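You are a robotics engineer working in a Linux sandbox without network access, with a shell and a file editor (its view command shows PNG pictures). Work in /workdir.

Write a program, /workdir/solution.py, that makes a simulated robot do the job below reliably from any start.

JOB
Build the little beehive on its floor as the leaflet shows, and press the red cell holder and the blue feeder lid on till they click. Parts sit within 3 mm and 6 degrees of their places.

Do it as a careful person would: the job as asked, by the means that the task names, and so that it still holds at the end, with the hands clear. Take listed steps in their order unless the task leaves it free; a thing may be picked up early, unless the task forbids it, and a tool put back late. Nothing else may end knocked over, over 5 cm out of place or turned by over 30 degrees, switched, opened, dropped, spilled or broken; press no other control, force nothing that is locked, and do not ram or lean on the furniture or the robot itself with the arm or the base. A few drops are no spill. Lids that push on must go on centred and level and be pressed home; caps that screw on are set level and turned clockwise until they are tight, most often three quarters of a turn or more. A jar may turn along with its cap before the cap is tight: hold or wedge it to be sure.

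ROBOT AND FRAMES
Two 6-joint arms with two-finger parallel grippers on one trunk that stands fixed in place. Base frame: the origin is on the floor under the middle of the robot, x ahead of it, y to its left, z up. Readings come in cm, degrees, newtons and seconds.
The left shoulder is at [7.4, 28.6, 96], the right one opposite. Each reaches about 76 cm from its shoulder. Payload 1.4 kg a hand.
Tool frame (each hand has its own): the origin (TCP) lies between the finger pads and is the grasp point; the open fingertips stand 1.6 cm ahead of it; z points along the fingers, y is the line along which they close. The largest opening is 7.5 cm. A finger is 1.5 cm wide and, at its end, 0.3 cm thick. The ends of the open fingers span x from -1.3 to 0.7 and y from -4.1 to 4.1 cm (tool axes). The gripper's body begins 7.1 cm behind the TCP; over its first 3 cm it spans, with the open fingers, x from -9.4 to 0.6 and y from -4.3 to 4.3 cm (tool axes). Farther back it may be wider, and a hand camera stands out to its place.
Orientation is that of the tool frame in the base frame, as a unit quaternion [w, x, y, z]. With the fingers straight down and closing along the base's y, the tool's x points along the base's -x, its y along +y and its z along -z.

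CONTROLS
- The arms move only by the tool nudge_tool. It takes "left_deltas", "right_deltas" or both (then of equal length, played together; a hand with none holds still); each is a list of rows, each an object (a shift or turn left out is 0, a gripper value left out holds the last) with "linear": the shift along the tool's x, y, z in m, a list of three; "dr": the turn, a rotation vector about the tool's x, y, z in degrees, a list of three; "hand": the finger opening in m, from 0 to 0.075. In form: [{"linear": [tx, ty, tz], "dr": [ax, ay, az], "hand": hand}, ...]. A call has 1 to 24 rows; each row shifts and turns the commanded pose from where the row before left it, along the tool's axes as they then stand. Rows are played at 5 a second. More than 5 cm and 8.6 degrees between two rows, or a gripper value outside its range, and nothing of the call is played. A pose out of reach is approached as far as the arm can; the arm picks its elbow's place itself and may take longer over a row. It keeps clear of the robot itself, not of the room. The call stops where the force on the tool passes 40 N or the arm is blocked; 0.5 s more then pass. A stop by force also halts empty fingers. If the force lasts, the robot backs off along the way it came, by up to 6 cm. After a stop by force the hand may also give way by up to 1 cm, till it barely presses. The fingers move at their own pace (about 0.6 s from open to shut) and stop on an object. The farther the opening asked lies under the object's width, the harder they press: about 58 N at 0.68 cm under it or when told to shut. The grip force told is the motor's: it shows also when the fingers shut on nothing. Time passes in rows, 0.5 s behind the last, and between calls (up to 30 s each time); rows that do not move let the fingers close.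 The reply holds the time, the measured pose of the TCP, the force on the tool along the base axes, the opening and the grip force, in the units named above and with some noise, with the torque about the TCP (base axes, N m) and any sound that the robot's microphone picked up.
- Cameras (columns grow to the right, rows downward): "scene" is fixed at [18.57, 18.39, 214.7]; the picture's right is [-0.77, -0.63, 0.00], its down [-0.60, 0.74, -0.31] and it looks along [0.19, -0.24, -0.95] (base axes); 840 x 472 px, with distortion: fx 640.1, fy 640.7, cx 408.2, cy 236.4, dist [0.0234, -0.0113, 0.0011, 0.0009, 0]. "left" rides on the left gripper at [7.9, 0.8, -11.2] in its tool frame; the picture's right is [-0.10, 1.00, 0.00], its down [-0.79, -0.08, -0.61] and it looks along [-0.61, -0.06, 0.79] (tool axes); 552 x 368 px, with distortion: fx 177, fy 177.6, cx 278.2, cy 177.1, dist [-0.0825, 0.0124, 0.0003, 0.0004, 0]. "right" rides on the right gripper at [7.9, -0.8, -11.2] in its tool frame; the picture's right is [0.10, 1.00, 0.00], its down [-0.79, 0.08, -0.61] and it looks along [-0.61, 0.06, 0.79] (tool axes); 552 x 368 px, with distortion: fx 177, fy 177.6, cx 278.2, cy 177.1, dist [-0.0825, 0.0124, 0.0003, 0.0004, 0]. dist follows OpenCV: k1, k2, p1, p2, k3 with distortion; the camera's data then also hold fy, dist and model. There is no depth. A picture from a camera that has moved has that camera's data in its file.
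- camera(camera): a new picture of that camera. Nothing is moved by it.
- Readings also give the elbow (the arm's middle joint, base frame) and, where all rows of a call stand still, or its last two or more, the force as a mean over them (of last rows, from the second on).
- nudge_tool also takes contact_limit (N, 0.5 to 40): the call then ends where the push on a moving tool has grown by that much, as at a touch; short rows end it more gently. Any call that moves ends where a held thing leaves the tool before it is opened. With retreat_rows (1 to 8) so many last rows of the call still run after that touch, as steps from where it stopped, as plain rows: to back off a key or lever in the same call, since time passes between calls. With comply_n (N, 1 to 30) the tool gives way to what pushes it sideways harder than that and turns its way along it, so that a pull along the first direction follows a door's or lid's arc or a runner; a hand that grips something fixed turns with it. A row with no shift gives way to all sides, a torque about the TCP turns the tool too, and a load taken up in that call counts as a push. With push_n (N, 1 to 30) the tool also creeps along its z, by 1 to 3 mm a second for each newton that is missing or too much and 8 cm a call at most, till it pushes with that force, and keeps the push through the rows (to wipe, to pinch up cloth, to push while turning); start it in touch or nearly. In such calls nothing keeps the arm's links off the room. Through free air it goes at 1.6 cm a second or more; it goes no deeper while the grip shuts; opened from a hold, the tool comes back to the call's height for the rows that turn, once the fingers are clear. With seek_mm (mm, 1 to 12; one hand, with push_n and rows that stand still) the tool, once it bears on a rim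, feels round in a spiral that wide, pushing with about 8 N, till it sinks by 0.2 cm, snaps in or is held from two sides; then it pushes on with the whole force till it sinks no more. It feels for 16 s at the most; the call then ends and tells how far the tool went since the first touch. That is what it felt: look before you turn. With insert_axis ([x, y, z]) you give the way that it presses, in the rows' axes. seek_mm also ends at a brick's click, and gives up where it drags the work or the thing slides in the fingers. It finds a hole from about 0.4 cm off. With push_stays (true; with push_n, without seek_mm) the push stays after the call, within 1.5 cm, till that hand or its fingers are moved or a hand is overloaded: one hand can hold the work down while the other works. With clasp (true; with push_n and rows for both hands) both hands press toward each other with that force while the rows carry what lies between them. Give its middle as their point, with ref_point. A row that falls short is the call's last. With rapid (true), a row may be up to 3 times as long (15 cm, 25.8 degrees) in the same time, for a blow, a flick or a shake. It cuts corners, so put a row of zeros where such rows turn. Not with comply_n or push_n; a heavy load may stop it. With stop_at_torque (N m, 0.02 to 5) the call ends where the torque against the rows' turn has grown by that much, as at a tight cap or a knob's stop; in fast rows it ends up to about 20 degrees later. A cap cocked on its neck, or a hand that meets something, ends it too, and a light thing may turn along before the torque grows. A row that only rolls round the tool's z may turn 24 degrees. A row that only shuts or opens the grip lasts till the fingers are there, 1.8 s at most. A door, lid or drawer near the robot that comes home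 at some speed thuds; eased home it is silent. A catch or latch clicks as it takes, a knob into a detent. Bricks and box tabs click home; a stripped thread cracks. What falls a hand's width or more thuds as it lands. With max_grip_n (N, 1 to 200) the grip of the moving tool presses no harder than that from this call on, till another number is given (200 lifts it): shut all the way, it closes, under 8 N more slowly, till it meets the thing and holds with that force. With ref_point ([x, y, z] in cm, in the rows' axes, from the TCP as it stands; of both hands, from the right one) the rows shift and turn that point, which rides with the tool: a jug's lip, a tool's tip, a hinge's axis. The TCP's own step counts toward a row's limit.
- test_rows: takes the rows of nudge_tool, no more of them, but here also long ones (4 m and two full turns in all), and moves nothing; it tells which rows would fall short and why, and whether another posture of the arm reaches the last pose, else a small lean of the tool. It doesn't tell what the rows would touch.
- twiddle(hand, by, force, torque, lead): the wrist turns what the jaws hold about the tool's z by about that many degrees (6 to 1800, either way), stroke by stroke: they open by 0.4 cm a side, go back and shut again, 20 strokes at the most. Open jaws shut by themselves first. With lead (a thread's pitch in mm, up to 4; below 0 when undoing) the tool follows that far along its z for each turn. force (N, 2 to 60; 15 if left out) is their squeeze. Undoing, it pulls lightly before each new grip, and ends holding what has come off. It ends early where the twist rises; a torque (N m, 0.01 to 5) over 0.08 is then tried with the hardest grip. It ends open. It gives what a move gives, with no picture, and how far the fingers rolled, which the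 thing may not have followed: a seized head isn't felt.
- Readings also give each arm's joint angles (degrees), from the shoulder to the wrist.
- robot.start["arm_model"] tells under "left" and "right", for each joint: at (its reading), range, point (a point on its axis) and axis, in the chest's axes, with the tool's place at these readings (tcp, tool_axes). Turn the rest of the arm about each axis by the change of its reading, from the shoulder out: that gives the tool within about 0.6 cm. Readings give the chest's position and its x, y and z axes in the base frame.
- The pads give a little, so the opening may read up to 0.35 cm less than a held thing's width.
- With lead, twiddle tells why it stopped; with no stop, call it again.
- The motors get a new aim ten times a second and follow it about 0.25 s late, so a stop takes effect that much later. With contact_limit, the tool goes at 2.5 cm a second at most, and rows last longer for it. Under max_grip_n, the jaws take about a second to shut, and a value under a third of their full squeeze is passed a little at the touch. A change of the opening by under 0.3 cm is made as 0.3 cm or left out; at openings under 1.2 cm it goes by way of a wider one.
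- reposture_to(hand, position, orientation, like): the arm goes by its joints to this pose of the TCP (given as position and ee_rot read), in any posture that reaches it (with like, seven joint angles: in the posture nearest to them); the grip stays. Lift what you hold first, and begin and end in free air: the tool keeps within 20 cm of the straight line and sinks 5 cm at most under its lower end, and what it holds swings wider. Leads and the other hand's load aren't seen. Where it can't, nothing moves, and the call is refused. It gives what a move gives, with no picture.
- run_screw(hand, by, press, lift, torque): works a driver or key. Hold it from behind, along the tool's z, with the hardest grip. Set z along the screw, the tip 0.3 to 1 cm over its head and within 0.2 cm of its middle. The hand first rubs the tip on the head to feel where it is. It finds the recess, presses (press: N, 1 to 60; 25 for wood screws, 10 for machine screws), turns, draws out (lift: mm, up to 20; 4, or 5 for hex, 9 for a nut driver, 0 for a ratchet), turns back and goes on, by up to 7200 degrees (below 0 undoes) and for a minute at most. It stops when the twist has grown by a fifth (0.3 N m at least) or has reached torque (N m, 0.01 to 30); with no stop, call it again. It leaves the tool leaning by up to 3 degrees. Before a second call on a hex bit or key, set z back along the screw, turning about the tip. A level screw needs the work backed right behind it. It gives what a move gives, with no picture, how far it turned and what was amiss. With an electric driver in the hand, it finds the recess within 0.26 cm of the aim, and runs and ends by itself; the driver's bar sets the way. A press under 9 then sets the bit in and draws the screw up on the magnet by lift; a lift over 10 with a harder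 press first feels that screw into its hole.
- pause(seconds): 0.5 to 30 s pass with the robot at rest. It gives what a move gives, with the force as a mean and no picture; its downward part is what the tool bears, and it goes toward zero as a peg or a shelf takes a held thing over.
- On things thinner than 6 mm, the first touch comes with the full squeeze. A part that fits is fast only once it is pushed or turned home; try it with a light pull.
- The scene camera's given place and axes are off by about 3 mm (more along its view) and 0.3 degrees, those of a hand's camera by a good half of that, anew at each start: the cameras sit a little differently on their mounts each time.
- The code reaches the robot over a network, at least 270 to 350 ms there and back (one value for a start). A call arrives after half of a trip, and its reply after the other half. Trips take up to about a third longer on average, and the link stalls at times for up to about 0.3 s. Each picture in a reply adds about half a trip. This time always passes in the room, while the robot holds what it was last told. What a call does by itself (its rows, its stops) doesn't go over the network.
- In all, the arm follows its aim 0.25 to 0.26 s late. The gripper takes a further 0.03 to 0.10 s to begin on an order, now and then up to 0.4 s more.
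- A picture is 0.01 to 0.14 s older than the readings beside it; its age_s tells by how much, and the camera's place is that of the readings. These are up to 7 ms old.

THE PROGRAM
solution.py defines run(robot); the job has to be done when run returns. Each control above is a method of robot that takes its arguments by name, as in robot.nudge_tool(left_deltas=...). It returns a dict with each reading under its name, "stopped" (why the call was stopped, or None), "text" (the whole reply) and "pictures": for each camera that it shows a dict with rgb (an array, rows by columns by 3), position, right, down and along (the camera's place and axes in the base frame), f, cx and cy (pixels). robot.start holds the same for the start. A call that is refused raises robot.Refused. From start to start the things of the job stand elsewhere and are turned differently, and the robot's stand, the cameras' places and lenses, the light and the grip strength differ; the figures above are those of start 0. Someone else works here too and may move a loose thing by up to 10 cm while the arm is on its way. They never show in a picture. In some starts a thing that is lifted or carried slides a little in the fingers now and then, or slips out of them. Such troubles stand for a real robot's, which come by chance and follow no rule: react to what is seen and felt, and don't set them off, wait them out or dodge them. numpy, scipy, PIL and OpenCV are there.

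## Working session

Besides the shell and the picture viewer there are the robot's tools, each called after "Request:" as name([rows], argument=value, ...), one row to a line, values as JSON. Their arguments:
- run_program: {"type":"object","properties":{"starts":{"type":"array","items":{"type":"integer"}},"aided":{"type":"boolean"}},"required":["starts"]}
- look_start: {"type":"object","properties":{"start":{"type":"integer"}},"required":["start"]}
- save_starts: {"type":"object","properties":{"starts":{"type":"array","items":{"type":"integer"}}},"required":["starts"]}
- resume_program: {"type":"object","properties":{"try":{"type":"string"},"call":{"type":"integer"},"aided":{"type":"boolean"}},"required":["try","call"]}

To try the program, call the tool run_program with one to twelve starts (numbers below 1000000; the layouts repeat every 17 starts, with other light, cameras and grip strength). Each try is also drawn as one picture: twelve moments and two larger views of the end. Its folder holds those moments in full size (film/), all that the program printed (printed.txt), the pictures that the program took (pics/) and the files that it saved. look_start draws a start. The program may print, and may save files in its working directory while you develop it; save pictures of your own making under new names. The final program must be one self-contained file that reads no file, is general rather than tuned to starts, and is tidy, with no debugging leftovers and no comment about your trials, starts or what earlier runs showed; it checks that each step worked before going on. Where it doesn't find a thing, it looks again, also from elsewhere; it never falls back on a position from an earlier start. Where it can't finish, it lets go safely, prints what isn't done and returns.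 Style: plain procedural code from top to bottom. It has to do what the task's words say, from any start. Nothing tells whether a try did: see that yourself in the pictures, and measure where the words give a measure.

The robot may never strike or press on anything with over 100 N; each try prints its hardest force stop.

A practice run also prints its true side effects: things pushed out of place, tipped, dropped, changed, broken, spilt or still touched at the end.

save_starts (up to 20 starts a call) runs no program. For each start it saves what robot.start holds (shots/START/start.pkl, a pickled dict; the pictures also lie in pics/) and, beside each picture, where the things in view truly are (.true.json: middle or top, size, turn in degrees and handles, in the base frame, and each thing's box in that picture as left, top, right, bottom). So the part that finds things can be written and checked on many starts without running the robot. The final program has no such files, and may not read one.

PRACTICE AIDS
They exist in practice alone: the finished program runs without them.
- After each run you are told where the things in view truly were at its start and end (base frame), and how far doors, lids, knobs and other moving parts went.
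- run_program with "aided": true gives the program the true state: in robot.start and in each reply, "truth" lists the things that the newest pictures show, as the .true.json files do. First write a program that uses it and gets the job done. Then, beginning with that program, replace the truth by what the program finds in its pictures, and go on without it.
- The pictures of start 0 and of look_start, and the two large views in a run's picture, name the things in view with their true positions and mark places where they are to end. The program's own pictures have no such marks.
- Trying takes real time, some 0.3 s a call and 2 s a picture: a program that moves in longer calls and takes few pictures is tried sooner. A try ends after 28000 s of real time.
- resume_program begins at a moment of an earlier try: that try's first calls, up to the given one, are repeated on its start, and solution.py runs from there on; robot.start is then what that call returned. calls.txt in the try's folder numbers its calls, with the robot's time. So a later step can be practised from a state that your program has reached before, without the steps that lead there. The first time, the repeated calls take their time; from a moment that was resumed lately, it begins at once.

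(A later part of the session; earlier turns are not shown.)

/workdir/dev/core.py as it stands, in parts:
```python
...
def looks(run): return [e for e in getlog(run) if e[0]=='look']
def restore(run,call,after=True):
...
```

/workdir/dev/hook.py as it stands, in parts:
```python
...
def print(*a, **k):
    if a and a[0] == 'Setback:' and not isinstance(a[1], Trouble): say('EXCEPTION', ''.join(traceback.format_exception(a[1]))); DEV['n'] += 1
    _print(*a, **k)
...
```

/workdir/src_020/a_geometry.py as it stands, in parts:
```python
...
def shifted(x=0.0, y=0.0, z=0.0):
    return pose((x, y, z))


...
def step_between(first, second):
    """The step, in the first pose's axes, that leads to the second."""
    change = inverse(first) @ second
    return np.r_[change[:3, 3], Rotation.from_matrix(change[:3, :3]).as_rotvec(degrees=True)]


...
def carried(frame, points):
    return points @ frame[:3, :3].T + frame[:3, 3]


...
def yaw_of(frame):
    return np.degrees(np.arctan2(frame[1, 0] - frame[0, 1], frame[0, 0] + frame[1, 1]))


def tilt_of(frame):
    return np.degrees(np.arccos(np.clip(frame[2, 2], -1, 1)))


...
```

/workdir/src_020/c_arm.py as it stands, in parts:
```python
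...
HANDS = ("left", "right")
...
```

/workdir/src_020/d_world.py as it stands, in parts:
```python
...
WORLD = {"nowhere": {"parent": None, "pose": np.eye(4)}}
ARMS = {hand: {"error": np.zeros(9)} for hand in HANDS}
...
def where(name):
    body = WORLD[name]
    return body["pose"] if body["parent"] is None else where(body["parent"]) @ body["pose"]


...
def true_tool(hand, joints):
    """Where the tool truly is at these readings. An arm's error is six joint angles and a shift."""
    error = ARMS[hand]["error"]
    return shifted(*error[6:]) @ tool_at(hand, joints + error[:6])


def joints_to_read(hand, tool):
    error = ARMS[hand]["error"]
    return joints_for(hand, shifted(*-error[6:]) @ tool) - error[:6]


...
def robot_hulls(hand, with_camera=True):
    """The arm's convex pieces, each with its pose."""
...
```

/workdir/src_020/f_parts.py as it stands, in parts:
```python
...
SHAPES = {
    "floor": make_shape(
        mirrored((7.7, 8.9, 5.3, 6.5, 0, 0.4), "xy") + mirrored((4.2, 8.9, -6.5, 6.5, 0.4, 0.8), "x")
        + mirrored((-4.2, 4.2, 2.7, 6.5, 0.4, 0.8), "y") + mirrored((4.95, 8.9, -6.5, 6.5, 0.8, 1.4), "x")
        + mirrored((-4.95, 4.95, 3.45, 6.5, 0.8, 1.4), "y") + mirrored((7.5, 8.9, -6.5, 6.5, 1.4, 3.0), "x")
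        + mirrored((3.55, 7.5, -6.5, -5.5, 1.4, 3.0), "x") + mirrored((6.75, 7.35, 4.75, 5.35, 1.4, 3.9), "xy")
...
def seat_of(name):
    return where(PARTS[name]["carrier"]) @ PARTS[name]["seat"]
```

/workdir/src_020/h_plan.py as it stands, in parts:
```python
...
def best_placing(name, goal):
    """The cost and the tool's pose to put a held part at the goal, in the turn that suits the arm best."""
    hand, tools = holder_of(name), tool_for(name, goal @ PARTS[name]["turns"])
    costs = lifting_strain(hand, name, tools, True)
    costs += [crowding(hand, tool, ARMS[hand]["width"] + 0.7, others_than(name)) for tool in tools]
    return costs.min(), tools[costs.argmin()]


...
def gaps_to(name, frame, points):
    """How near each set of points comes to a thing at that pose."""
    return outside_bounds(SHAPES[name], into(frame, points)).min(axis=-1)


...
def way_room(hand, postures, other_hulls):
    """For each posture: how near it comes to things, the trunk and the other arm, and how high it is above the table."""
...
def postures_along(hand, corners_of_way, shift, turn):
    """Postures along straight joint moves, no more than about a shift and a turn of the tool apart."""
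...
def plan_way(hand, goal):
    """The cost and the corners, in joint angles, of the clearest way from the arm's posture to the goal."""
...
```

```bash
cd /workdir; cat src/f_parts.py src/d_world.py; cat dev/hook.py dev/e10.py; cat tr.sh
```

```text
# -------------------------------------------------------------------------------------------------------------- parts
# The hive's x runs along its long side, and its entrance faces -y.

TABLE = 74.0
FRAMES = ["frame 1", "frame 2", "frame 3", "frame 4"]
SMALL = ["grille", "block", "holder", "dish", "cup", "lid"]
ORDER = ["grille", "block", "box", *FRAMES, "dummy", "crown", "holder", "dish", "cup", "lid", "roof"]

SHAPES = {
    "floor": make_shape(
        mirrored((7.7, 8.9, 5.3, 6.5, 0, 0.4), "xy") + mirrored((4.2, 8.9, -6.5, 6.5, 0.4, 0.8), "x")
        + mirrored((-4.2, 4.2, 2.7, 6.5, 0.4, 0.8), "y") + mirrored((4.95, 8.9, -6.5, 6.5, 0.8, 1.4), "x")
        + mirrored((-4.95, 4.95, 3.45, 6.5, 0.8, 1.4), "y") + mirrored((7.5, 8.9, -6.5, 6.5, 1.4, 3.0), "x")
        + mirrored((3.55, 7.5, -6.5, -5.5, 1.4, 3.0), "x") + mirrored((6.75, 7.35, 4.75, 5.35, 1.4, 3.9), "xy")
        + mirrored((2.6, 3.4, -5.25, -5.0, 1.4, 1.7), "x") + mirrored((2.6, 3.4, -6.9, -6.65, 1.4, 1.7), "x")
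        + [(-7.5, 7.5, 5.5, 6.5, 1.4, 3.0), (-5.5, 5.5, -9.5, -6.5, 1.0, 1.4)]),
    "grille": make_shape([(-4.8, 4.8, -3.3, 3.3, 0, 0.4), (-2, 2, -0.55, 0.55, 0.4, 1.6)]),
    "block": make_shape([(-3.4, 3.4, -0.6, 0.6, 0.7, 1.55)] + mirrored((1.07, 3.4, -0.6, 0.6, 0, 0.7), "x")),
    "box": make_shape(
        mirrored((7.5, 8.9, -6.5, 6.5, 0, 9), "x") + mirrored((-7.5, 7.5, 5.5, 6.5, 0, 8), "y")
        + mirrored((-7.5, 7.5, 6.1, 6.5, 8, 9), "y") + mirrored((0.9, 2.1, 5.5, 6.1, 8, 9), "xy")
        + mirrored((3.9, 5.1, 5.5, 6.1, 8, 9), "xy") + mirrored((6.9, 7.5, 5.5, 6.1, 8, 9), "xy"),
        [(x, 0, 0, 0.25, 9, 9.75) for x in (-8.2, 8.2)]),
    **dict.fromkeys(FRAMES, make_shape(
        [(-0.8, 0.8, -6, 6, 6.7, 7.6), (-0.6, 0.6, -4.4, 4.4, 0, 0.65), (-0.3, 0.3, -4.4, 4.4, 0.65, 6.7)]
        + mirrored((-0.6, 0.6, 4.4, 5, 0, 6.7), "y"))),
    "dummy": make_shape([(-0.8, 0.8, -6, 6, 6.7, 7.6), (-0.5, 0.5, -5, 5, 0, 6.7)]),
    "crown": make_shape([(-8.9, 8.9, -6.5, 6.5, 0, 0.8), (0.6, 1.9, -3.1, 3.1, 0.8, 2.4)],
                        holes=[(-4.2, 0, 1.14, 0.8), (4.8, 0, 0.94, 0.8), (-8.2, 0, 0.35, 0.8), (8.2, 0, 0.35, 0.8)]),
    "holder": make_shape(tubes=[(0, 0, 0, 0.78, 0, 0.68), (0, 0, 0, 1.36, 0.68, 1.95)]),
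    "dish": make_shape(tubes=[(0, 0, 0, 1.0, 0, 0.6), (0, 0, 0, 3.0, 0.6, 0.9), (0, 0, 2.67, 3.0, 0.9, 3.0),
                              (0, 0, 0, 0.65, 0.9, 2.3)]),
    "cup": make_shape(tubes=[(0, 0, 0, 1.22, 0, 1.87)]),
    "lid": make_shape(tubes=[(0, 0, 0, 2.6, 0, 0.4), (0, 0, 0, 2.97, 0.38, 0.67), (0, 0, 0, 0.85, 0.67, 1.8)]),
    "roof": make_shape([(-9.83, 9.83, -7.4, 7.4, 0.05, 6.0), (-10.02, 10.02, -7.58, 7.58, 6.0, 6.15),
                        (-4.38, 4.38, -0.99, 0.99, 6.15, 7.75)]),
    "stand": make_shape(
        [(-8.5, 8.5, -6.3, 6.3, 0, 0.6)] + mirrored((-8.5, 8.5, 5.4, 6.3, 0.6, 7.9), "y")
        + mirrored((1.1, 2.3, 5.4, 6.3, 7.9, 8.2), "xy") + mirrored((4.5, 5.7, 5.4, 6.3, 7.9, 8.2), "xy")
        + mirrored((7.9, 8.5, 5.4, 6.3, 7.9, 8.2), "xy")),
    "leaflet": make_shape([(-21, 21, 0, 14, 0, 0.1)], spacing=0.8),
    "sheet": make_shape([(-21, 21, 0, 29.7, 0, 0.2)], spacing=0.8)}
IN_STAND = {name: shifted(x, 0, 1.2) for name, x in zip(FRAMES + ["dummy"], (-6.8, -3.4, 3.4, 6.8, 0))}
COMES_WITH = {"stand": IN_STAND, "leaflet": {"sheet": shifted(z=0.8) @ turned(x=59)}}


def finger_outline(opening):
    """Points along the edges at which a hand's camera sees its own fingers against the room."""
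    knots = np.array([(-4.4, 0.09, -3.4), (-1.58, -0.05, 0.02), (-0.35, -0.03, 1.49), (0.65, 0.03, 1.6),
                      (0.65, 0.24, 1.6), (0.6, 0.75, -1.08), (0.72, 2.0, -4.39)]) + (0, opening / 2, 0)
    lines = [np.linspace(knots[i], knots[i + 1], 15) * (1, side, 1) for i in (0, 1, 2, 4, 5) for side in (-1, 1)]
    return {"points": np.vstack([(line[1:] + line[:-1]) / 2 for line in lines]), "tubes": [],
            "along": unit(np.vstack([np.diff(line, axis=0) for line in lines]))}


OUTLINES = {**SHAPES, **dict.fromkeys(HANDS, finger_outline(7.5))}


def make_rim(height, key=0.0, play=(0.09, 0.09), roomy=True):
    """An edge that a part can catch on, at a height above its seat. key: the height, in the part, of what has to fit.
    play: how far off it may be in x and y. roomy: whether there is room for a run-up above the edge."""
    return {"height": height, "key": key * UP, "play": np.array(play), "roomy": roomy}


def grasp_at(x, y, z, heading, pitch):
    """The tool's pose with its fingertips down to this place."""
    return tool_pose((x, y, z + 0.5 * abs(np.sin(np.radians(pitch)))), heading, pitch) @ shifted(-0.15, 0, -1.6)


def make_part(fold, weight, holds, carrier=None, seat=(0, 0, 0), rims=(make_rim(0),), lift=0.0, clicks=False):
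    """fold: in how many turns the part looks the same. weight: in newtons. holds: where the fingertips take it, as
    (x, y, z, heading, width). lift: from how high it has to come straight down."""
    grasps = [(grasp_at(*hold, pitch), width, ((pitch - 10) / 20 if clicks else pitch / 55) ** 2 + 3 * (width > 6.5))
              for *hold, width in holds for pitch in np.arange(-30, 61, 7.5)]
    return {"turns": np.array([turned(z=360 * i / fold) for i in range(fold)]), "round": fold > 2, "weight": weight,
            **{column: np.array(values) for column, values in zip(("grasps", "widths", "costs"), zip(*grasps))},
            "carrier": carrier, "seat": shifted(*seat), "rims": rims, "lift": max(lift, rims[0]["height"]),
            "clicks": clicks}


PARTS = {
    "floor": make_part(1, 2.0, [(x, -0.4, 1.75, heading, 1.4) for x in (-8.2, 8.2) for heading in (-90, 90)]
                       + [(0, 6, 1.75, heading, 1.0) for heading in (0, 180)]),
    "grille": make_part(2, 0.3, [(0, 0, 0.65, 0, 1.1)], "floor", (0, 0, 0.85), [make_rim(0.55)], 3.1),
    "block": make_part(2, 0.1, [(0, 0, 0.4, 0, 1.2), (0, 0, 0.4, 90, 6.8)], "floor", (0, -5.95, 1.4),
                       [make_rim(1.6, play=(0.09, 0.13)), make_rim(0.4, play=(0.3, 0.09), roomy=False)]),
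    "box": make_part(2, 2.6, [(side * 8.2, 0, 6.8, 90, 1.4) for side in (-1, 1)]
                     + [(0, side * 6, 6.3, 0, 1.0) for side in (-1, 1)], "floor", (0, 0, 3), [make_rim(0.9)]),
    **{name: make_part(2, 0.5, [(0, 0, 6.65, 90, 1.6)], "box", (x, 0, 1.3),
                       [make_rim(6.7, play=(0.35, 0.22), roomy=False), make_rim(1.0, key=6.7)], 8.3)
       for name, x in zip(FRAMES + ["dummy"], (-6, -3, 0, 3, 6))},
    "crown": make_part(1, 1.2, [(1.25, 0, 1.05, heading, 1.3) for heading in (-90, 90)], "box", (0, 0, 9.05),
                       [make_rim(0.75)]),
    "holder": make_part(24, 0.1, [(0, 0, 1.05, 0, 2.8)], "crown", (4.8, 0, 0.14), [make_rim(0.66)], 2.4, clicks=True),
    "dish": make_part(24, 0.3, [(0, 0, 1.3, 0, 6.0)], "crown", (-4.2, 0, 0.2), [make_rim(0.6)], 2.2),
    "cup": make_part(24, 0.1, [(0, 0, 0.7, 0, 2.5)], "dish", (0, 0, 0.85), [make_rim(1.45)], 2.1),
    "lid": make_part(24, 0.2, [(0, 0, 0.9, 0, 1.7)], "dish", (0, 0, 2.6), [make_rim(0.4)], clicks=True),
    "roof": make_part(2, 3.0, [(x, 0, 6.45, 0, 2.0) for x in (0.5, 2)], "box", (0, 0, 8.55), [make_rim(1.45)], 5.3)}
RESTS = {name: [shifted(z=TABLE)] for name in SHAPES}       # how a thing can lie on the table; upright first


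def allow_tipping(name, turns, holds, pitches):
    """Adds the rests after these turns, the first of them on the side, and grasps that stand the part up from there.
    The holds are given in the axes of the table, from the part's origin as it lies on its side."""
    part = PARTS[name]
    RESTS[name] += [shifted(z=TABLE - carried(turn, SHAPES[name]["points"])[:, 2].min()) @ turn for turn in turns]
    for (*hold, width), pitch in itertools.product(holds, pitches):
        part.update(grasps=np.vstack([part["grasps"], [inverse(turns[0]) @ grasp_at(*hold, pitch)]]),
                    widths=np.r_[part["widths"], width], costs=np.r_[part["costs"], 7.0])


for thin in IN_STAND:
    allow_tipping(thin, [turned(y=88)], [(7.15, side * 5.75, -0.35, side * 90, 0.9) for side in (-1, 1)], (0, -25))
for small, spin, heights, depth, size in (("block", 90, (0.7, 1.0), 0.15, 6.8), ("holder", 0, (1.2,), 0.6, 2.8),
                                          ("dish", 0, (1.6,), 0.8, 6.0), ("cup", 0, (0.98,), 0.55, 2.5)):
    allow_tipping(small, [turned(y=90) @ turned(z=spin), turned(y=180)][:1 if small == "cup" else 2],
                  [(height, 0, -depth, heading, size) for height in heights for heading in (0, 180)], (-40, 0, 50))
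BUILT = []


def size_of(name):
    return length(SHAPES[name]["high"] - SHAPES[name]["low"])


def is_round(name):
    return name in PARTS and PARTS[name]["round"]


def seat_in_hive(name):
    part = PARTS[name]
    return part["seat"] if part["carrier"] is None else seat_in_hive(part["carrier"]) @ part["seat"]


def seat_of(name):
    return where(PARTS[name]["carrier"]) @ PARTS[name]["seat"]


# -------------------------------------------------------------------------------------------------------------- world
# WORLD holds what the program believes: each body's pose, relative to its parent where it has one. A held part is a
# child of its hand, a part that is built in is a child of the part that carries it, and a thing that has yet to be
# found is a child of "nowhere".

WORLD = {"nowhere": {"parent": None, "pose": np.eye(4)}}
ARMS = {hand: {"error": np.zeros(9)} for hand in HANDS}
RANDOM = np.random.default_rng(0)


class Trouble(Exception):
    """A step has not worked."""


def where(name):
    body = WORLD[name]
    return body["pose"] if body["parent"] is None else where(body["parent"]) @ body["pose"]


def put(name, frame, parent=None):
    WORLD[name] = {"parent": parent, "pose": frame if parent is None else inverse(where(parent)) @ frame}


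def forget(name):
    put(name, where(name), "nowhere")


def lineage(name):
    return [] if name is None else [name] + lineage(WORLD[name]["parent"])


def things():
    return [name for name in WORLD if name in SHAPES and "nowhere" not in lineage(name)]


def loose_things():
    return [name for name in things() if WORLD[name]["parent"] is None and name != "floor"]


def true_tool(hand, joints):
    """Where the tool truly is at these readings. An arm's error is six joint angles and a shift."""
    error = ARMS[hand]["error"]
    return shifted(*error[6:]) @ tool_at(hand, joints + error[:6])


def joints_to_read(hand, tool):
    error = ARMS[hand]["error"]
    return joints_for(hand, shifted(*-error[6:]) @ tool) - error[:6]


def corners(x, y, z):
    return np.array(list(itertools.product(x, y, z)), float)


def make_hull(points):
    hull = ConvexHull(points)
    return {"corners": points[hull.vertices], "planes": np.unique(np.round(hull.equations, 4), axis=0),
            "faces": points[hull.simplices]}


# The hand in the tool's axes; a finger as it stands on the side of +y with the grip shut.
FINGER_NECK = corners((-2.6, 0.65), (0, 0.58), (-1.2,))
FINGER_HULLS = [make_hull(np.vstack([corners((-0.35, 0.65), (0, 0.2), (1.6,)), FINGER_NECK])),
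                make_hull(np.vstack([FINGER_NECK, corners((-6.0, 0.65), (0, 2.3), (-5.4,)),
                                     corners((-7.5, 0.65), (0, 2.3), (-7.2,))]))]
PALM_HULLS = [make_hull(corners((-9.4, 0.65), (-4.3, 4.3), (-10.1, -6.4))),
              make_hull(corners((-7.4, -1.4), (-3.0, 3.0), (-19.0, -10.1)))]
CAMERA_HULLS = [make_hull(corners((6.8, 10.2), (-2.2, 2.2), (-13.6, -10.0))),
                make_hull(corners((-1.4, 8.0), (-1.2, 1.2), (-14.5, -12.0)))]
LINK_HULLS = {1: make_hull(corners((-4.5, 4.5), (-5.0, 5.0), (-4.0, 31.0))),
              2: make_hull(corners((-9.5, -2.0), (-4.0, 4.0), (-4.0, 28.0))),
              3: make_hull(corners((-8.5, 3.5), (-3.5, 3.5), (-3.0, 10.5)))}


def robot_hulls(hand, with_camera=True):
    """The arm's convex pieces, each with its pose."""
    tool, half = where(hand), ARMS[hand]["opening"] / 2
    frames = joint_frames(hand, ARMS[hand]["joints"])
    pieces = [(hull, frames[index]) for index, hull in LINK_HULLS.items()]
    pieces += [(hull, tool) for hull in PALM_HULLS + (CAMERA_HULLS if with_camera else [])]
    return pieces + [(hull, tool @ np.diag([1, side, 1, 1]) @ shifted(y=half))
                     for hull in FINGER_HULLS for side in (-1, 1)]


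def hull_hides(hull, eye, points, grown):
    normals, offsets = hull["planes"][:, :3], hull["planes"][:, 3] - grown
    rates = (points - eye) @ normals.T
    shares = -(normals @ eye + offsets) / np.where(np.abs(rates) < 1e-9, 1e-9, rates)
    return np.where(rates < 0, shares, 0).max(axis=1) < np.minimum(np.where(rates >= 0, shares, 1).min(axis=1), 1)


def robot_hides(camera, points):
    eye = where(camera)[:3, 3]
    hidden = np.zeros(len(points), bool)
    for hand in HANDS:
        own = hand in lineage(camera)
        for hull, frame in robot_hulls(hand, with_camera=not own):
            hidden |= hull_hides(hull, into(frame, eye), into(frame, points), 0.15 if own else 0.4)
    return hidden


def things_hide(camera, points, names):
    eye = where(camera)[:3, 3]
    hidden = np.zeros(len(points), bool)
    for name in names:
        frame = where(name)
        hidden |= first_hit(SHAPES[name], into(frame, eye), into(frame, points), -0.02) < 1
    return hidden


# ---- development hooks
import pickle, time, copy, traceback
np.set_printoptions(precision=2, suppress=True, linewidth=200)
LOG = []; DEV = {'truth': {}, 'call': 0, 'pics': [], 't': 0, 'cpu': time.process_time(), 'max': 4, 'n': 0}
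_TN={'hive floor':'floor','floor grille':'grille','entrance block':'block','brood box':'box','dummy board':'dummy','crown board':'crown','feeder dish':'dish','feeder cup':'cup','hive roof':'roof','queen cell holder':'holder','feeder lid':'lid','frame stand':'stand'}
_txt = open('trace.txt', 'w')
def say(*a):
    print(f"[{DEV['call']} {DEV['t']:.0f}s]", *a, file=_txt, flush=True)
_STD = ('t:', 'left_', 'right_', 'chest ', 'left joints', 'right joints')
class Spy:
    def __init__(s, r): s.r = r; s.start = r.start; s.Refused = r.Refused
    def __getattr__(s, k):
        def f(**kw):
            DEV['call'] += 1
            try: r = getattr(s.r, k)(**kw)
            except s.Refused as e: say('REFUSED', k, e); raise
            if r.get('truth'): DEV['truth'] = r['truth']
            if k == 'camera':
                c = kw['camera']; DEV['pics'].append((DEV['call'], c, {a: b for a, b in r['pictures'][c].items() if a != 'rgb'}))
            elif k == 'test_rows':
                if 'short' in r['text'] and any('short' in a for a in r): say('TEST', r['text'][:400])
            else:
                DEV['t'] = r.get('t', DEV['t']); DEV['reply'] = r
                LOG.append(('call', DEV['call'], k, {a: b for a, b in r.items() if a not in ('text', 'pictures', 'truth')}, {h: ARMS[h]['command'] for h in HANDS}))
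                if r['stopped']: say('STOPPED', k, r['stopped'])
                for l in r['text'].split('\n'):
                    if l.strip() and not l.startswith(_STD) and 'stops so far' not in l: say('TEXT', l[:300])
            return r
        return f
def _state(): return copy.deepcopy((WORLD, ARMS, TABLE_TINT, BUILT))
def _wrap(name, after):
    f = globals()[name]
    def g(*a, **k):
        r = f(*a, **k); after(r, *a, **k); return r
    globals()[name] = g
_fit_views = fit_views
def fit_views(views, spreads, bold=1):
    s0 = _state(); t = time.process_time(); fit = _fit_views(views, spreads, bold); t = time.process_time() - t
    LOG.append(('look', DEV['call'], DEV['pics'][-len(views):], s0, _state(), spreads, fit, DEV['truth'], bold))
    out = f'look{"" if bold == 1 else " BOLD" + str(bold)} {t:.1f}s all {overall(fit):.2f}'
    for h in HANDS:
        d = step_between(s0[0][h]['pose'], where(h))
        if np.abs(d).max() > 1e-6: out += f' {h[0]}:{length(d[:3]):.2f},{length(d[3:]):.1f}'
    for n in spreads:
        d = step_between(s0[0][n]['pose'], WORLD[n]['pose']); c = colour_seen(views, n)
        out += f' | {n} n{fit[n][0]} s{fit[n][1]:.2f} c{c[1]:.2f} e{evidence(views, fit, n):.2f} d{length(d[:3]):.2f},{length(d[3:]):.1f}'
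        if n in PARTS and PARTS[n]['carrier'] in things() and n not in BUILT:
            e = step_between(nearest_turn(n, seat_of(n)) @ shifted(*PARTS[n]['rims'][-1]['key']), where(n) @ shifted(*PARTS[n]['rims'][-1]['key']))
            if length(e[:2]) < 3: out += f' MISS {e}'
    say(out); return fit
_creep = creep
def creep(robot, hand, change, free=True, run_up=False):
    b = copy.deepcopy(ARMS[hand]); r = _creep(robot, hand, change, free, run_up); c = ARMS[hand]
    LOG.append(('creep', DEV['call'], hand, change, b, copy.deepcopy(c), free, run_up))
    J = jacobian(hand, b['joints'])[:3]
    say('   creep', hand[0], 'RU' * run_up, 'ask', J @ change, 'got', J @ (c['joints'] - b['joints']), 'dq', change, 'err', c['joints'] - b['joints'] - change); return r
_wrap('find', lambda r, v, n, *a: say('find', n, len(v), f'{r:.2f}', WORLD[n]['parent'], where(n)[:3, 3], f'{yaw_of(where(n)):.0f} tilt {tilt_of(where(n)):.0f}'))
_wrap('plan_grasp', lambda r, n, g, *a, **k: say('plan', n, r and (r['hand'], f"{r['cost']:.1f} pitch {180 - tilt_of(r['grasp']):.0f} open {r['opening']} {r['slant']}")))
_wrap('choose_site', lambda r: say('site', r[0][:3, 3], yaw_of(r[0]), r[1]))
_wrap('travel', lambda r, ro, h, g, *a, **k: say('travel', h, np.round(g), 'err', ARMS[h]['joints'] - g))
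_wrap('set_grip', lambda r, ro, h, o, *a, **k: say('grip', h, o, ARMS[h]['opening'], DEV['reply'][h + '_grasp_force']))
_wrap('bear_down', lambda r, ro, h, f: say('bear', f, r[h + '_contact_force'], where(h)[:3, 3]))
_wrap('poise', lambda r, ro, n, rim, o: say(f'poised {n} miss {miss_at_rim(n, rim, o):.3f} h {height_over(n, rim):.2f}'))
_wrap('survey', lambda r, *a, **k: LOG.append(('ground', DEV['call'], copy.deepcopy(GROUND), _state())))
_wrap('stay_put', lambda r, ro, h, re: say('RESYNC', h))
def _done(tag):
    def f(r, ro, n=None, *a, **k):
        say(f'=== {tag} {n} {r}')
        if tag == 'build_in': pickle.dump(LOG, open('log.pkl', 'wb'))
    return f
for _n in ('pick', 'pass_rim', 'press_home', 'set_down', 'build_in'): _wrap(_n, _done(_n))
class _Abort(BaseException): pass
_print = print
def print(*a, **k):
    if a and a[0] == 'Setback:' and not isinstance(a[1], Trouble): say('EXCEPTION', ''.join(traceback.format_exception(a[1]))); DEV['n'] += 1
    _print(*a, **k)
def _trouble(self, *a):
    Exception.__init__(self, *a); say('TROUBLE', *a); DEV['n'] += 1
Trouble.__init__ = _trouble
_back_off = back_off
def back_off(robot):
    if DEV['n'] > DEV['max']: raise _Abort()
    pickle.dump(LOG, open('log.pkl', 'wb'))
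    _back_off(robot)
_run = run
def run(robot):
    try: _run(Spy(robot))
    except _Abort: print('aborted')
    except Exception: say(traceback.format_exc()); print(traceback.format_exc()[-600:])
    pickle.dump(LOG, open('log.pkl', 'wb')); print('built', len(BUILT), 'cpu', round(time.process_time() - DEV['cpu']))
DEV['max'] = 12; DEV['fails'] = []
_bi = build_in
def build_in(robot, name):
    if DEV['fails'].count(name) >= 3 and not holder_of(name):
        say('SKIP', name); print('SKIP', name)
        if name in ('box', 'crown', 'dish'): raise _Abort()
        BUILT.append(name); return
    try: _bi(robot, name)
    except Trouble as e:
        DEV['fails'].append(name); raise
_sv10 = survey
def survey(robot):
    _sv10(robot)
    if BUILT or DEV['n']:
        name = ORDER[len(BUILT)]
        if name not in things():
            say('SKIP lost', name); print('SKIP lost', name)
            if name in ('box', 'crown', 'dish', 'roof'): raise _Abort()
            SURE.pop(name); ORDER.remove(name); raise Trouble('skipped')
#!/bin/bash
# tr.sh run from to [width]
awk -F'[][ ]' -v a=$2 -v b=$3 '$2>=a && $2<=b' /workdir/runs/$1/trace.txt | grep -v "\] plan " | sed -E 's/ +/ /g; s/\[ /[/g' | cut -c1-${4:-190}
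```

```bash
cd /workdir; ls runs | tail -12; grep -n "=== build_in\|TROUBLE\|thud\|STOPPED" runs/020_start32/trace.txt | cut -c1-200; ./tr.sh 020_start32 790 2000 220 | grep -v creep | tail -70
```

```text
017_start41
017_start45
019_start1
019_start4
019_start9
020_start18
020_start19
020_start21
020_start23
020_start25
020_start28
020_start32
140:[90 220s] TROUBLE the right hand is blocked
208:[163 386s] === build_in grille None
247:[207 466s] === build_in block None
281:[246 546s] === build_in box None
354:[325 699s] === build_in frame 1 None
419:[402 836s] === build_in frame 2 None
461:[451 930s] === build_in frame 3 None
516:[514 1050s] === build_in frame 4 None
559:[562 1143s] === build_in dummy None
607:[615 1252s] === build_in crown None
649:[660 1346s] === build_in holder None
680:[696 1419s] === build_in dish None
721:[738 1498s] === build_in cup None
750:[772 1569s] STOPPED nudge_tool stopped in row 6 (left hand): the arm was blocked; the commanded pose is now the measured one
753:[773 1570s] TROUBLE the left arm was hindered
760:[779 1578s] TROUBLE the lid doesn't sit right
798:[820 1656s] === build_in lid None
809:[829 1676s] TROUBLE the fingers missed the roof
833:[853 1733s] TEXT heard: thud
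865:[888 1794s] === build_in roof None
[790 1602s] travel right [29. 38. 58. 57. -1. -1.] err [-0.37 -1.19 1.68 -0.1 0.44 0.31]
[791 1602s] look 0.6s all 0.92 r:0.40,0.6 | floor n52 s0.90 c0.00 e0.91 d0.01,0.3 | dish n141 s0.86 c0.25 e0.89 d0.03,0.0 | lid n245 s0.92 c0.99 e0.91 d0.11,1.4 MISS [-0.07 -0.07 0.16 -0.73 0.07 -0. ]
[794 1608s] look 0.4s all 0.92 r:0.07,0.3 | floor n54 s1.00 c0.00 e0.91 d0.01,0.0 | dish n145 s0.88 c0.16 e0.91 d0.00,0.0 | lid n250 s0.93 c0.98 e0.92 d0.03,0.4 MISS [-0.07 -0.07 0.13 -0.46 -0.16 -0. ]
[796 1613s] grip right 0 1.64 60.6
[799 1618s] look 0.3s all 0.85 r:0.12,0.3 | lid n208 s0.81 c0.92 e0.81 d0.04,0.4 MISS [0.19 0.06 3.81 0.72 -0.25 0. ]
[799 1618s] === pick lid None
[799 1618s] travel right [30. 38. 60. 55. 1. 1.] err [-0.4 -0.11 -0.41 0.01 -1.64 -2.51]
[801 1624s] travel left [-13. 12. 129. -26. 34. -66.] err [0. -0.45 -0.13 0.59 -0.62 0.29]
[803 1624s] look 1.2s all 0.83 l:0.62,1.2 r:0.04,0.2 | lid n360 s0.71 c0.94 e0.71 d0.05,0.3 MISS [0.14 0.01 3.87 0.81 -0.44 -0. ] | floor n196 s0.79 c0.56 e0.84 d0.02,0.1 | dish n536 s0.90 c0.29 e0.85 d0.06,0.0
[806 1629s] look 0.9s all 0.81 l:0.04,0.1 r:0.05,0.2 | lid n372 s0.76 c0.94 e0.76 d0.05,0.5 MISS [0.06 -0.01 1.24 -0.12 -0.12 -0. ] | floor n205 s0.74 c0.56 e0.80 d0.01,0.1 | dish n396 s0.86 c0.21 e0.83 d0.01,0.0
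[809 1633s] look 0.9s all 0.86 l:0.04,0.1 r:0.02,0.1 | lid n319 s0.91 c0.92 e0.90 d0.08,0.7 MISS [-0.03 -0.01 0.07 -0.15 0.51 -0. ] | floor n213 s0.78 c0.58 e0.83 d0.01,0.1 | dish n270 s0.90 c0.15 e0.89 d0.03,0.0
[809 1633s] === pass_rim lid None
[811 1639s] bear 9 [-1.7, -1.9, 7.8] [50.01 -6.3 91.39]
[812 1641s] bear 15 [-0.9, -0.5, 13.2] [49.86 -6.36 91.19]
[813 1643s] bear 20 [-1.3, -0.6, 18.9] [49.81 -6.35 91. ]
[814 1645s] TEXT heard: snap
[814 1645s] bear 25 [-0.9, -0.1, 22.8] [49.66 -6.43 90.59]
[814 1645s] === press_home right None
[815 1649s] bear 0 [-4.3, -3.4, -1.2] [50. -6.31 91.47]
[816 1651s] grip right 3.84 3.83 0.1
[820 1656s] look 1.0s all 0.90 l:0.03,0.1 r:0.04,0.1 | floor n205 s0.81 c0.55 e0.89 d0.02,0.0 | dish n277 s0.92 c0.17 e0.93 d0.03,0.0 | lid n418 s0.94 c0.99 e0.93 d0.16,0.6 MISS [-0.03 0. -0.02 0.47 0.89 0. ]
[820 1656s] === build_in lid None
[822 1662s] travel left [-8. 59. 54. 25. 37. 36.] err [-0.13 -0.86 -0.43 0.27 -0.74 -0.26]
[823 1662s] look 0.5s all 0.83 l:0.29,0.8 | roof n354 s0.81 c0.65 e0.81 d0.06,0.2
[826 1669s] look 0.3s all 0.75 l:0.22,0.5 | roof n360 s0.66 c0.79 e0.66 d0.05,0.0
[828 1674s] grip left 0 0.0 43.0
[829 1676s] grip left 7.4 7.45 0.0
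[829 1676s] TROUBLE the fingers missed the roof
[830 1677s] bear 0 [0.2, -0.7, 0.6] [66.57 13.51 83.59]
[833 1683s] bear 0 [-4.2, -1.9, -2.1] [50.07 -6.29 96.18]
[835 1689s] travel left [15. -32. 110. 78. 0. 0.] err [0.13 -0.68 0.01 -0.52 0.37 0.31]
[837 1694s] travel right [-15. -32. 110. 78. 0. 0.] err [0.82 -0.36 -0.63 0.21 0.58 0.61]
[840 1694s] look 1.6s all 0.79 l:0.41,0.7 r:0.29,0.4
[842 1704s] travel left [-3. 68. 40. 38. 52. 50.] err [0.12 -1.18 0.86 0.26 -1.12 -0.42]
[843 1704s] look 0.4s all 0.74 l:0.66,0.6 | roof n273 s0.59 c0.75 e0.59 d0.78,5.4
[843 1704s] look BOLD2.5 0.4s all 0.73 l:0.68,0.5 | roof n287 s0.57 c0.75 e0.58 d0.75,5.4
[843 1704s] look BOLD5 0.4s all 0.74 l:0.77,0.5 | roof n278 s0.71 c0.77 e0.71 d0.52,6.8
[846 1711s] look 0.4s all 0.75 l:0.18,0.2 | roof n297 s0.65 c0.85 e0.65 d0.03,0.3
[848 1716s] grip left 0 1.93 60.2
[850 1719s] look 0.4s all 0.70 l:0.24,0.3 | roof n204 s0.46 c0.62 e0.47 d0.28,7.2
[850 1719s] look BOLD2.5 0.4s all 0.59 l:0.17,3.4 | roof n272 s0.55 c0.64 e0.56 d1.09,1.8
[850 1719s] look BOLD5 0.4s all 0.53 l:0.46,3.5 | roof n288 s0.43 c0.59 e0.44 d1.94,9.4
[850 1719s] === pick roof None
[853 1733s] TEXT heard: thud
[853 1733s] travel left [-55. 26. 82. 23. -44. -36.] err [0.05 -0.59 0.52 0.33 0.11 0.29]
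[855 1738s] travel right [-3. 38. 69. 64. -53. 3.] err [-0.15 -0.25 0.19 -0. 1.02 -0.06]
[857 1738s] look 1.3s all 0.76 l:1.32,0.7 r:0.26,0.9 | roof n587 s0.70 c0.45 e0.70 d0.10,0.8 MISS [-0.49 0.81 6.74 0.63 -0.51 0.48] | floor n94 s0.78 c0.20 e0.80 d0.09,0.2 | box n80 s0.91 c0.98 e0.80 d0.03,0.0
[862 1746s] look 1.0s all 0.76 l:0.24,0.2 r:0.04,0.2 | roof n580 s0.67 c0.49 e0.67 d0.03,0.1 MISS [0.16 0.06 4.8 -0.65 0.58 -0.14] | floor n97 s0.76 c0.23 e0.87 d0.01,0.0 | box n84 s0.88 c0.98 e0.88 d0.01,0.0
[866 1753s] look 1.0s all 0.74 l:0.20,0.4 r:0.08,0.1 | roof n605 s0.66 c0.54 e0.66 d0.02,0.0 MISS [0.01 0.24 2.45 1.3 -0.31 0.29] | floor n98 s0.74 c0.20 e0.86 d0.04,0.3 | box n84 s0.90 c0.98 e0.86 d0.01,0.0
[869 1763s] poised roof miss 0.610 h 0.46
[871 1763s] look 1.0s all 0.74 l:0.27,0.2 r:0.11,0.1 | roof n590 s0.72 c0.52 e0.72 d0.05,0.2 MISS [0.39 0.26 1.92 0.08 -0.72 -0.62] | floor n98 s0.73 c0.19 e0.72 d0.06,0.1 | box n85 s0.81 c0.98 e0.71 d0.04,0.1
[875 1775s] poised roof miss 1.252 h 0.41
[877 1775s] look 1.0s all 0.71 l:0.05,0.2 r:0.04,0.1 | roof n592 s0.67 c0.54 e0.67 d0.03,0.1 MISS [-0.11 0.08 1.91 -0.8 0.34 -0.12] | floor n95 s0.78 c0.25 e0.73 d0.03,0.1 | box n81 s0.73 c0.98 e0.71 d0.02,0.0
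[880 1779s] look 1.0s all 0.74 l:0.08,0.1 r:0.03,0.1 | roof n561 s0.72 c0.55 e0.72 d0.02,0.4 MISS [-0.05 -0.16 0.83 -2.4 -0.26 0.16] | floor n100 s0.70 c0.18 e0.76 d0.00,0.2 | box n63 s0.86 c0.93 e0.75 d0.01,0.0
[880 1779s] === pass_rim roof None
[884 1789s] grip left 4.13 4.12 0.2
[888 1794s] look 0.9s all 0.72 l:0.33,1.0 r:0.28,0.1 | floor n98 s0.73 c0.17 e0.74 d0.12,0.5 | box n59 s0.88 c0.93 e0.75 d0.01,0.1 | roof n546 s0.73 c0.67 e0.73 d0.27,0.7 MISS [-0.1 0.02 0.1 -0.21 -0.57 0.53]
[888 1794s] === build_in roof None
[890 1802s] travel left [15. -32. 110. 78. 0. 0.] err [-0.6 -0.37 -0.16 -0.21 -0.3 -0.9 ]
[892 1806s] travel right [-15. -32. 110. 78. 0. 0.] err [0.58 -0.3 -0.66 0.24 0.32 0.49]
```

```bash
cd /workdir/dev; cat core.py | head -80; cat tp.py
```

```text
import sys,glob,pickle,json,time
sys.path.insert(0,'/workdir/dev')
for f in sorted(glob.glob('/workdir/src/*.py')): exec(compile(open(f).read(),f,'exec'))
np.set_printoptions(precision=2,suppress=True,linewidth=170)
TN={'hive floor':'floor','floor grille':'grille','entrance block':'block','brood box':'box','dummy board':'dummy','crown board':'crown','feeder dish':'dish','feeder cup':'cup','hive roof':'roof','queen cell holder':'holder','feeder lid':'lid','frame stand':'stand'}
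def truth(th):
    out={};k=0
    for t in th:
        n=TN.get(t['name'])
        if t['name']=='comb frame': k+=1;n=f'frame {k}'
        if n is None: continue
        out[n]=shifted(*t['centre'][:2],t['foot_top_z'][0])@turned(z=t['yaw'])@shifted(y=1.5*(n=='floor'))
    return out
def draw(view,names,sc=2,flip=True):
    im=cv2.resize(view['image'].astype(np.uint8)[...,::-1],None,fx=sc,fy=sc,interpolation=cv2.INTER_CUBIC)
    for n,(p,a) in visible_edges(view,names).items():
        for u in project(view,carried(where(n),p))[0]:
            cv2.circle(im,tuple(np.rint(((u+.5)*sc-.5)*8).astype(int).tolist()),5,(255,0,255),-1,cv2.LINE_AA,3)
    return np.ascontiguousarray(im[::-1,::-1]) if flip and 'scene' not in view['camera'] else im
def save(ims,nc,name='s'):
    H=max(i.shape[0] for i in ims);W=max(i.shape[1] for i in ims)
    ims=[np.pad(i,((0,H-i.shape[0]),(0,W-i.shape[1]),(0,0))) for i in ims]
    while len(ims)%nc: ims.append(ims[0]*0)
    cv2.imwrite(f'/workdir/v/{name}.png',np.vstack([np.hstack(ims[i:i+nc]) for i in range(0,len(ims),nc)]))
def setarm(r,st):
    for h in HANDS:
        ARMS[h].update(joints=read_joints(r,h),opening=r[h+'_opening']);put(h,tool_at(h,ARMS[h]['joints']))
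        WORLD[h+' camera']={'parent':h,'pose':inverse(tool_at(h,read_joints(st,h)))@camera_pose(st['pictures'][h])}
    put('scene camera',camera_pose(st['pictures']['scene']))
def plot(series,title='',W=300,H=220):
    im=np.full((H,W,3),255,np.uint8);lo=min(np.min(s) for s in series);hi=max(np.max(s) for s in series)+1e-6;n=max(len(s) for s in series)
    for s,c in zip(series,[(0,0,0),(0,0,255),(255,0,0),(0,160,0),(200,0,200),(0,140,255)]):
        P=np.c_[10+np.arange(len(s))*(W-20)/max(1,n-1),H-10-(np.array(s)-lo)/(hi-lo)*(H-35)].astype(np.int32)
        cv2.polylines(im,[P],False,c,1,cv2.LINE_AA)
        for p in P: cv2.circle(im,tuple(p.tolist()),1,c,-1)
    cv2.putText(im,f'{title} {lo:.2f}..{hi:.2f}',(5,15),0,.45,(0,0,0),1);cv2.rectangle(im,(0,0),(W-1,H-1),(128,128,128));return im
def load(s):
    WORLD.clear();put('nowhere',np.eye(4));st=pickle.load(open(f'/workdir/shots/{s}/start.pkl','rb'));setarm(st,st)
    return st,truth(json.load(open(f'/workdir/shots/{s}/pics/000_scene.true.json'))['things'])
import copy
_LOGS={}
def getlog(run):
    if run not in _LOGS: _LOGS[run]=pickle.load(open(f'/workdir/runs/{run}/log.pkl','rb'))
    return _LOGS[run]
def looks(run): return [e for e in getlog(run) if e[0]=='look']
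def restore(run,call,after=True):
    e=next(e for e in looks(run) if e[1]>=call);W,A=copy.deepcopy(e[4 if after else 3])[:2]
    WORLD.clear();WORLD.update(W)
    if len(e[3])>2: TABLE_TINT.update(e[4][2]);BUILT[:]=e[4][3]
    for g in getlog(run):
        if g[0]=='ground' and g[1]<=e[1]+3:
            GROUND.update(g[2])
    if 'outline' in GROUND and 'seen' in GROUND:
        now=dict(WORLD);g=next(g for g in getlog(run) if g[0]=='ground');WORLD.update(g[3][0]);GROUND['ours']=known_cells(others_than('leaflet'));WORLD.update(now)
    for h in HANDS: ARMS[h].clear();ARMS[h].update(A[h])
    V=[]
    for c,cam,meta in e[2]:
        f=picfile(run,c);assert cam in f;V.append(make_view(cam,{**meta,'rgb':cv2.imread(f)[...,::-1]}))
    return V,e
def crop(view,point,half=60,sc=5,names=None):
    u=np.rint(project(view,np.array([point],float))[0][0]).astype(int);out=[]
    for ns in ([],) if names is None else ([],names):
        im=np.pad(draw(view,ns,sc,False),((300*sc,)*2,(300*sc,)*2,(0,0)));x,y=(np.clip(u,-150,700)+300)*sc
        im=im[y-half*sc*3//4:y+half*sc*3//4,x-half*sc:x+half*sc];out.append(np.ascontiguousarray(im[::-1,::-1]) if 'scene' not in view['camera'] else im)
    return out

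_PF={}
def picfile(run,c):
    if run not in _PF:
        calls=[p[0] for e in looks(run) for p in e[2]]+[e[1] for e in getlog(run) if e[0]=='pic']
        allc=[int(l.split()[0]) for l in open(f'/workdir/runs/{run}/calls.txt') if l.split()[-1]=='camera' or 'camera' in l]
        fs=sorted((f for f in glob.glob(f'/workdir/runs/{run}/pics/*.png') if '/000_' not in f),key=lambda f:int(f.split('/')[-1].split('_')[0]))
        _PF[run]=dict(zip(allc[::-1],fs[::-1]))
    return _PF[run][c]
from core import *
def setw(s):
    st,T=load(s);BUILT.clear()
    if 'stand' not in T: T['stand']=T['dummy']@shifted(z=-1.2)
    put('stand',T['stand'])
    for n,p in T.items(): put(n,p,'stand' if n in IN_STAND else None)
    v=make_view('scene',st['pictures']['scene']);learn_table_tint(v);GROUND['bare'][:]=0;map_ground(v)
    for h in HANDS:
        u=make_view(h,st['pictures'][h]);learn_table_tint(u);map_ground(u)
    GROUND['bare']|=(CELLS[:,0]>T['grille'][0,3]-4)&(CELLS[:,0]<62)&(abs(CELLS[:,1])<40)
    for h in HANDS: assume(h,REST[h])
    return T
def whole(tag):
    t=time.time();site,way=choose_site();out=[f'{tag} site {site[0,3]:.0f},{site[1,3]:.0f},{yaw_of(site):.0f} {time.time()-t:.0f}s']
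    for n in way:
        p=choose_spot(n,site);out.append(f'{n[:2]}>'+('None' if p is None else f'{p[0,3]:.0f},{p[1,3]:.0f}'))
        if p is not None: put(n,p)
    g=plan_grasp('floor',site);out.append('floor '+(f"{g['hand'][0]}{g['cost']:.0f} sl{g['slant']}" if g else 'X'));put('floor',site)
    for n in ORDER:
        seat=site@seat_in_hive(n)
        for _ in range(3):
            cost=seating_cost(n);p=None if cost<REGRASP else choose_spot(n,site)
            if p is None or cost<min(fetching_cost(n,p,site)+6,BARRED/2): break
            g=plan_grasp(n,p);out.append(f'[{n} {cost:.0f}->{p[0,3]:.0f},{p[1,3]:.0f},{yaw_of(p):.0f} c{g["cost"]:.0f} sl{g["slant"]}]');put(n,p)
        g=plan_grasp(n,seat)
        out.append(n[:2]+':'+(f"{g['hand'][0]}{g['cost']:.0f}/{180-tilt_of(g['grasp']):.0f}" if g else 'X'))
        put(n,seat,PARTS[n]['carrier']);BUILT.append(n)
    print(' '.join(out),f'{time.time()-t:.0f}s',flush=True)
if __name__=='__main__':
  for s in map(int,sys.argv[1:]):
    T=setw(s);whole(s)
```

```bash
cd /workdir/dev; export OMP_NUM_THREADS=1 OPENBLAS_NUM_THREADS=1; cat > d40.py <<'E'
from core import *
run='020_start32'
V,e=restore(run,850)
L=[x for x in looks(run) if x[1]==850]
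W=copy.deepcopy(L[0][4][0]);WORLD.update(W)
for h in HANDS: ARMS[h].update(copy.deepcopy(L[0][4][1][h]))
rel0=WORLD['roof']['pose'].copy()
print('roof',where('roof')[:3,3],tilt_of(where('roof')),yaw_of(where('roof')),'hive',where('floor')[:3,3],yaw_of(where('floor')))
e2=[x for x in looks(run) if x[1]==857][0]
rel1=e2[4][0]['roof']['pose'];print('in hand change',step_between(rel0,rel1), step_between(rel0,e2[3][0]['roof']['pose']))
goal=joints_to_read('left',shifted(z=7.3)@best_placing('roof',seat_of('roof'))[1]);print(goal,ARMS['left']['joints'])
c,way=plan_way('left',goal);print(c,way)
P=postures_along('left',way,3,12)
g,hh=way_room('left',P,robot_hulls('right'))
for p,a,b in zip(P,g,hh):
    f=true_tool('left',p)@rel1
    pts=carried(f,SHAPES['roof']['points'])
    print(np.round(p),f'{a:.1f} {b:.1f}',f[:3,3],f'{tilt_of(f):.0f}',{n:round(float(gaps_to(n,where(n),pts)),1) for n in ('lid','dish','crown')})
for x in e2[7]: 
    if 'feeder' in x['name'] or 'roof' in x['name']: print(x['name'],x['centre'],x.get('yaw'))
E
python d40.py
```

```text
roof [67.83 13.49 78.61] 2.798230826488611 111.93659201679289 hive [46.03 -5.95 74.  ] 179.59855039153877
in hand change [ 0.05 -0.11 -1.14 -2.45  2.18  5.22] [-0.   -0.11 -1.06 -2.96  2.1   4.6 ]
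[-56.91  29.78  76.93  30.06 -54.07 -36.18] [-4.65 59.68 56.99 17.6  47.1  40.1 ]
115.58273194794236 [array([-4.65, 59.68, 56.99, 17.6 , 47.1 , 40.1 ]), array([-4.65, 31.68, 56.99, 45.6 , 47.1 , 40.1 ]), array([-10.18,   2.5 ,  86.33,  55.91,  -1.92,   1.08]), array([-56.91,  29.78,  76.93,  30.06, -54.07, -36.18]), array([-56.91,  29.78,  76.93,  30.06, -54.07, -36.18])]
[-5. 56. 57. 21. 47. 40.] 8.7 7.1 [67.33 13.63 80.35] 1 {'lid': 12.7, 'dish': 12.4, 'crown': 9.4}
[-5. 53. 57. 25. 47. 40.] 8.4 9.9 [66.61 13.69 83.2 ] 1 {'lid': 11.9, 'dish': 11.8, 'crown': 8.8}
[-5. 49. 57. 28. 47. 40.] 7.5 12.7 [65.73 13.76 85.99] 1 {'lid': 11.2, 'dish': 11.2, 'crown': 8.2}
[-5. 46. 57. 32. 47. 40.] 6.7 15.5 [64.68 13.84 88.73] 1 {'lid': 10.4, 'dish': 10.4, 'crown': 7.3}
[-5. 42. 57. 35. 47. 40.] 6.8 18.1 [63.46 13.93 91.4 ] 1 {'lid': 9.4, 'dish': 9.6, 'crown': 7.0}
[-5. 39. 57. 39. 47. 40.] 8.0 20.7 [62.09 14.04 93.98] 1 {'lid': 9.0, 'dish': 9.6, 'crown': 7.6}
[-5. 35. 57. 42. 47. 40.] 9.7 23.2 [60.56 14.15 96.48] 1 {'lid': 9.4, 'dish': 10.3, 'crown': 9.0}
[-5. 32. 57. 46. 47. 40.] 11.2 25.6 [58.88 14.28 98.88] 1 {'lid': 10.5, 'dish': 11.6, 'crown': 10.8}
[-5. 28. 61. 47. 40. 35.] 11.0 24.3 [56.47 15.59 98.59] 5 {'lid': 10.3, 'dish': 11.3, 'crown': 10.3}
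[-6. 23. 65. 49. 33. 29.] 11.1 23.0 [53.93 16.93 98.38] 11 {'lid': 10.5, 'dish': 11.4, 'crown': 10.0}
[-7. 19. 70. 50. 26. 23.] 11.0 22.0 [51.32 18.3  98.24] 15 {'lid': 11.2, 'dish': 12.0, 'crown': 10.2}
[-8. 15. 74. 51. 19. 18.] 11.2 21.2 [48.68 19.68 98.15] 19 {'lid': 12.5, 'dish': 13.1, 'crown': 10.8}
[-9. 11. 78. 53. 12. 12.] 10.9 20.5 [46.04 21.09 98.08] 23 {'lid': 14.1, 'dish': 14.6, 'crown': 12.0}
[-9.  7. 82. 54.  5.  7.] 11.0 20.1 [43.45 22.53 98.01] 25 {'lid': 16.2, 'dish': 16.6, 'crown': 13.6}
[-10.   2.  86.  56.  -2.   1.] 10.7 19.8 [40.93 24.02 97.94] 27 {'lid': 18.7, 'dish': 18.9, 'crown': 15.8}
[-14.   5.  86.  54.  -6.  -2.] 10.2 19.5 [42.13 22.48 97.39] 26 {'lid': 17.3, 'dish': 17.5, 'crown': 14.4}
[-17.   7.  85.  52. -10.  -5.] 9.6 19.3 [43.25 20.77 96.84] 25 {'lid': 15.8, 'dish': 16.0, 'crown': 12.8}
[-21.   9.  84.  50. -14.  -8.] 8.9 19.1 [44.28 18.9  96.29] 23 {'lid': 14.1, 'dish': 14.3, 'crown': 11.1}
[-25.  11.  83.  48. -18. -10.] 8.2 18.8 [45.2  16.87 95.76] 22 {'lid': 12.3, 'dish': 12.5, 'crown': 9.3}
[-28.  13.  83.  46. -22. -13.] 7.1 18.5 [45.99 14.71 95.23] 20 {'lid': 10.4, 'dish': 10.6, 'crown': 7.4}
[-32.  15.  82.  44. -26. -16.] 5.3 18.2 [46.64 12.41 94.71] 18 {'lid': 8.3, 'dish': 8.5, 'crown': 5.4}
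[-35.  17.  81.  42. -30. -19.] 4.1 18.1 [47.12 10.01 94.22] 16 {'lid': 6.0, 'dish': 6.3, 'crown': 3.7}
[-39.  19.  81.  40. -34. -22.] 3.7 18.0 [47.44  7.5  93.74] 14 {'lid': 3.6, 'dish': 4.2, 'crown': 2.8}
[-43.  21.  80.  38. -38. -25.] 2.3 18.0 [47.56  4.92 93.28] 11 {'lid': 1.3, 'dish': 2.4, 'crown': 2.8}
[-46.  23.  79.  36. -42. -28.] 2.1 18.2 [47.49  2.28 92.85] 9 {'lid': 0.8, 'dish': 2.2, 'crown': 2.8}
[-50.  26.  78.  34. -46. -30.] 1.9 18.4 [47.21 -0.4  92.44] 6 {'lid': 0.8, 'dish': 2.2, 'crown': 2.9}
[-53.  28.  78.  32. -50. -33.] 0.8 18.6 [46.71 -3.11 92.07] 4 {'lid': 1.3, 'dish': 2.5, 'crown': 3.1}
[-57.  30.  77.  30. -54. -36.] -0.1 18.8 [45.99 -5.81 91.73] 3 {'lid': 2.7, 'dish': 3.7, 'crown': 2.7}
[-57.  30.  77.  30. -54. -36.] -0.1 18.8 [45.99 -5.81 91.73] 3 {'lid': 2.7, 'dish': 3.7, 'crown': 2.7}
feeder dish [49.8, -14.9, 77.0] 172.0
hive roof [45.5, -6.6, 96.1] 0.0
feeder lid [49.5, -16.9, 77.0] 171.0
```

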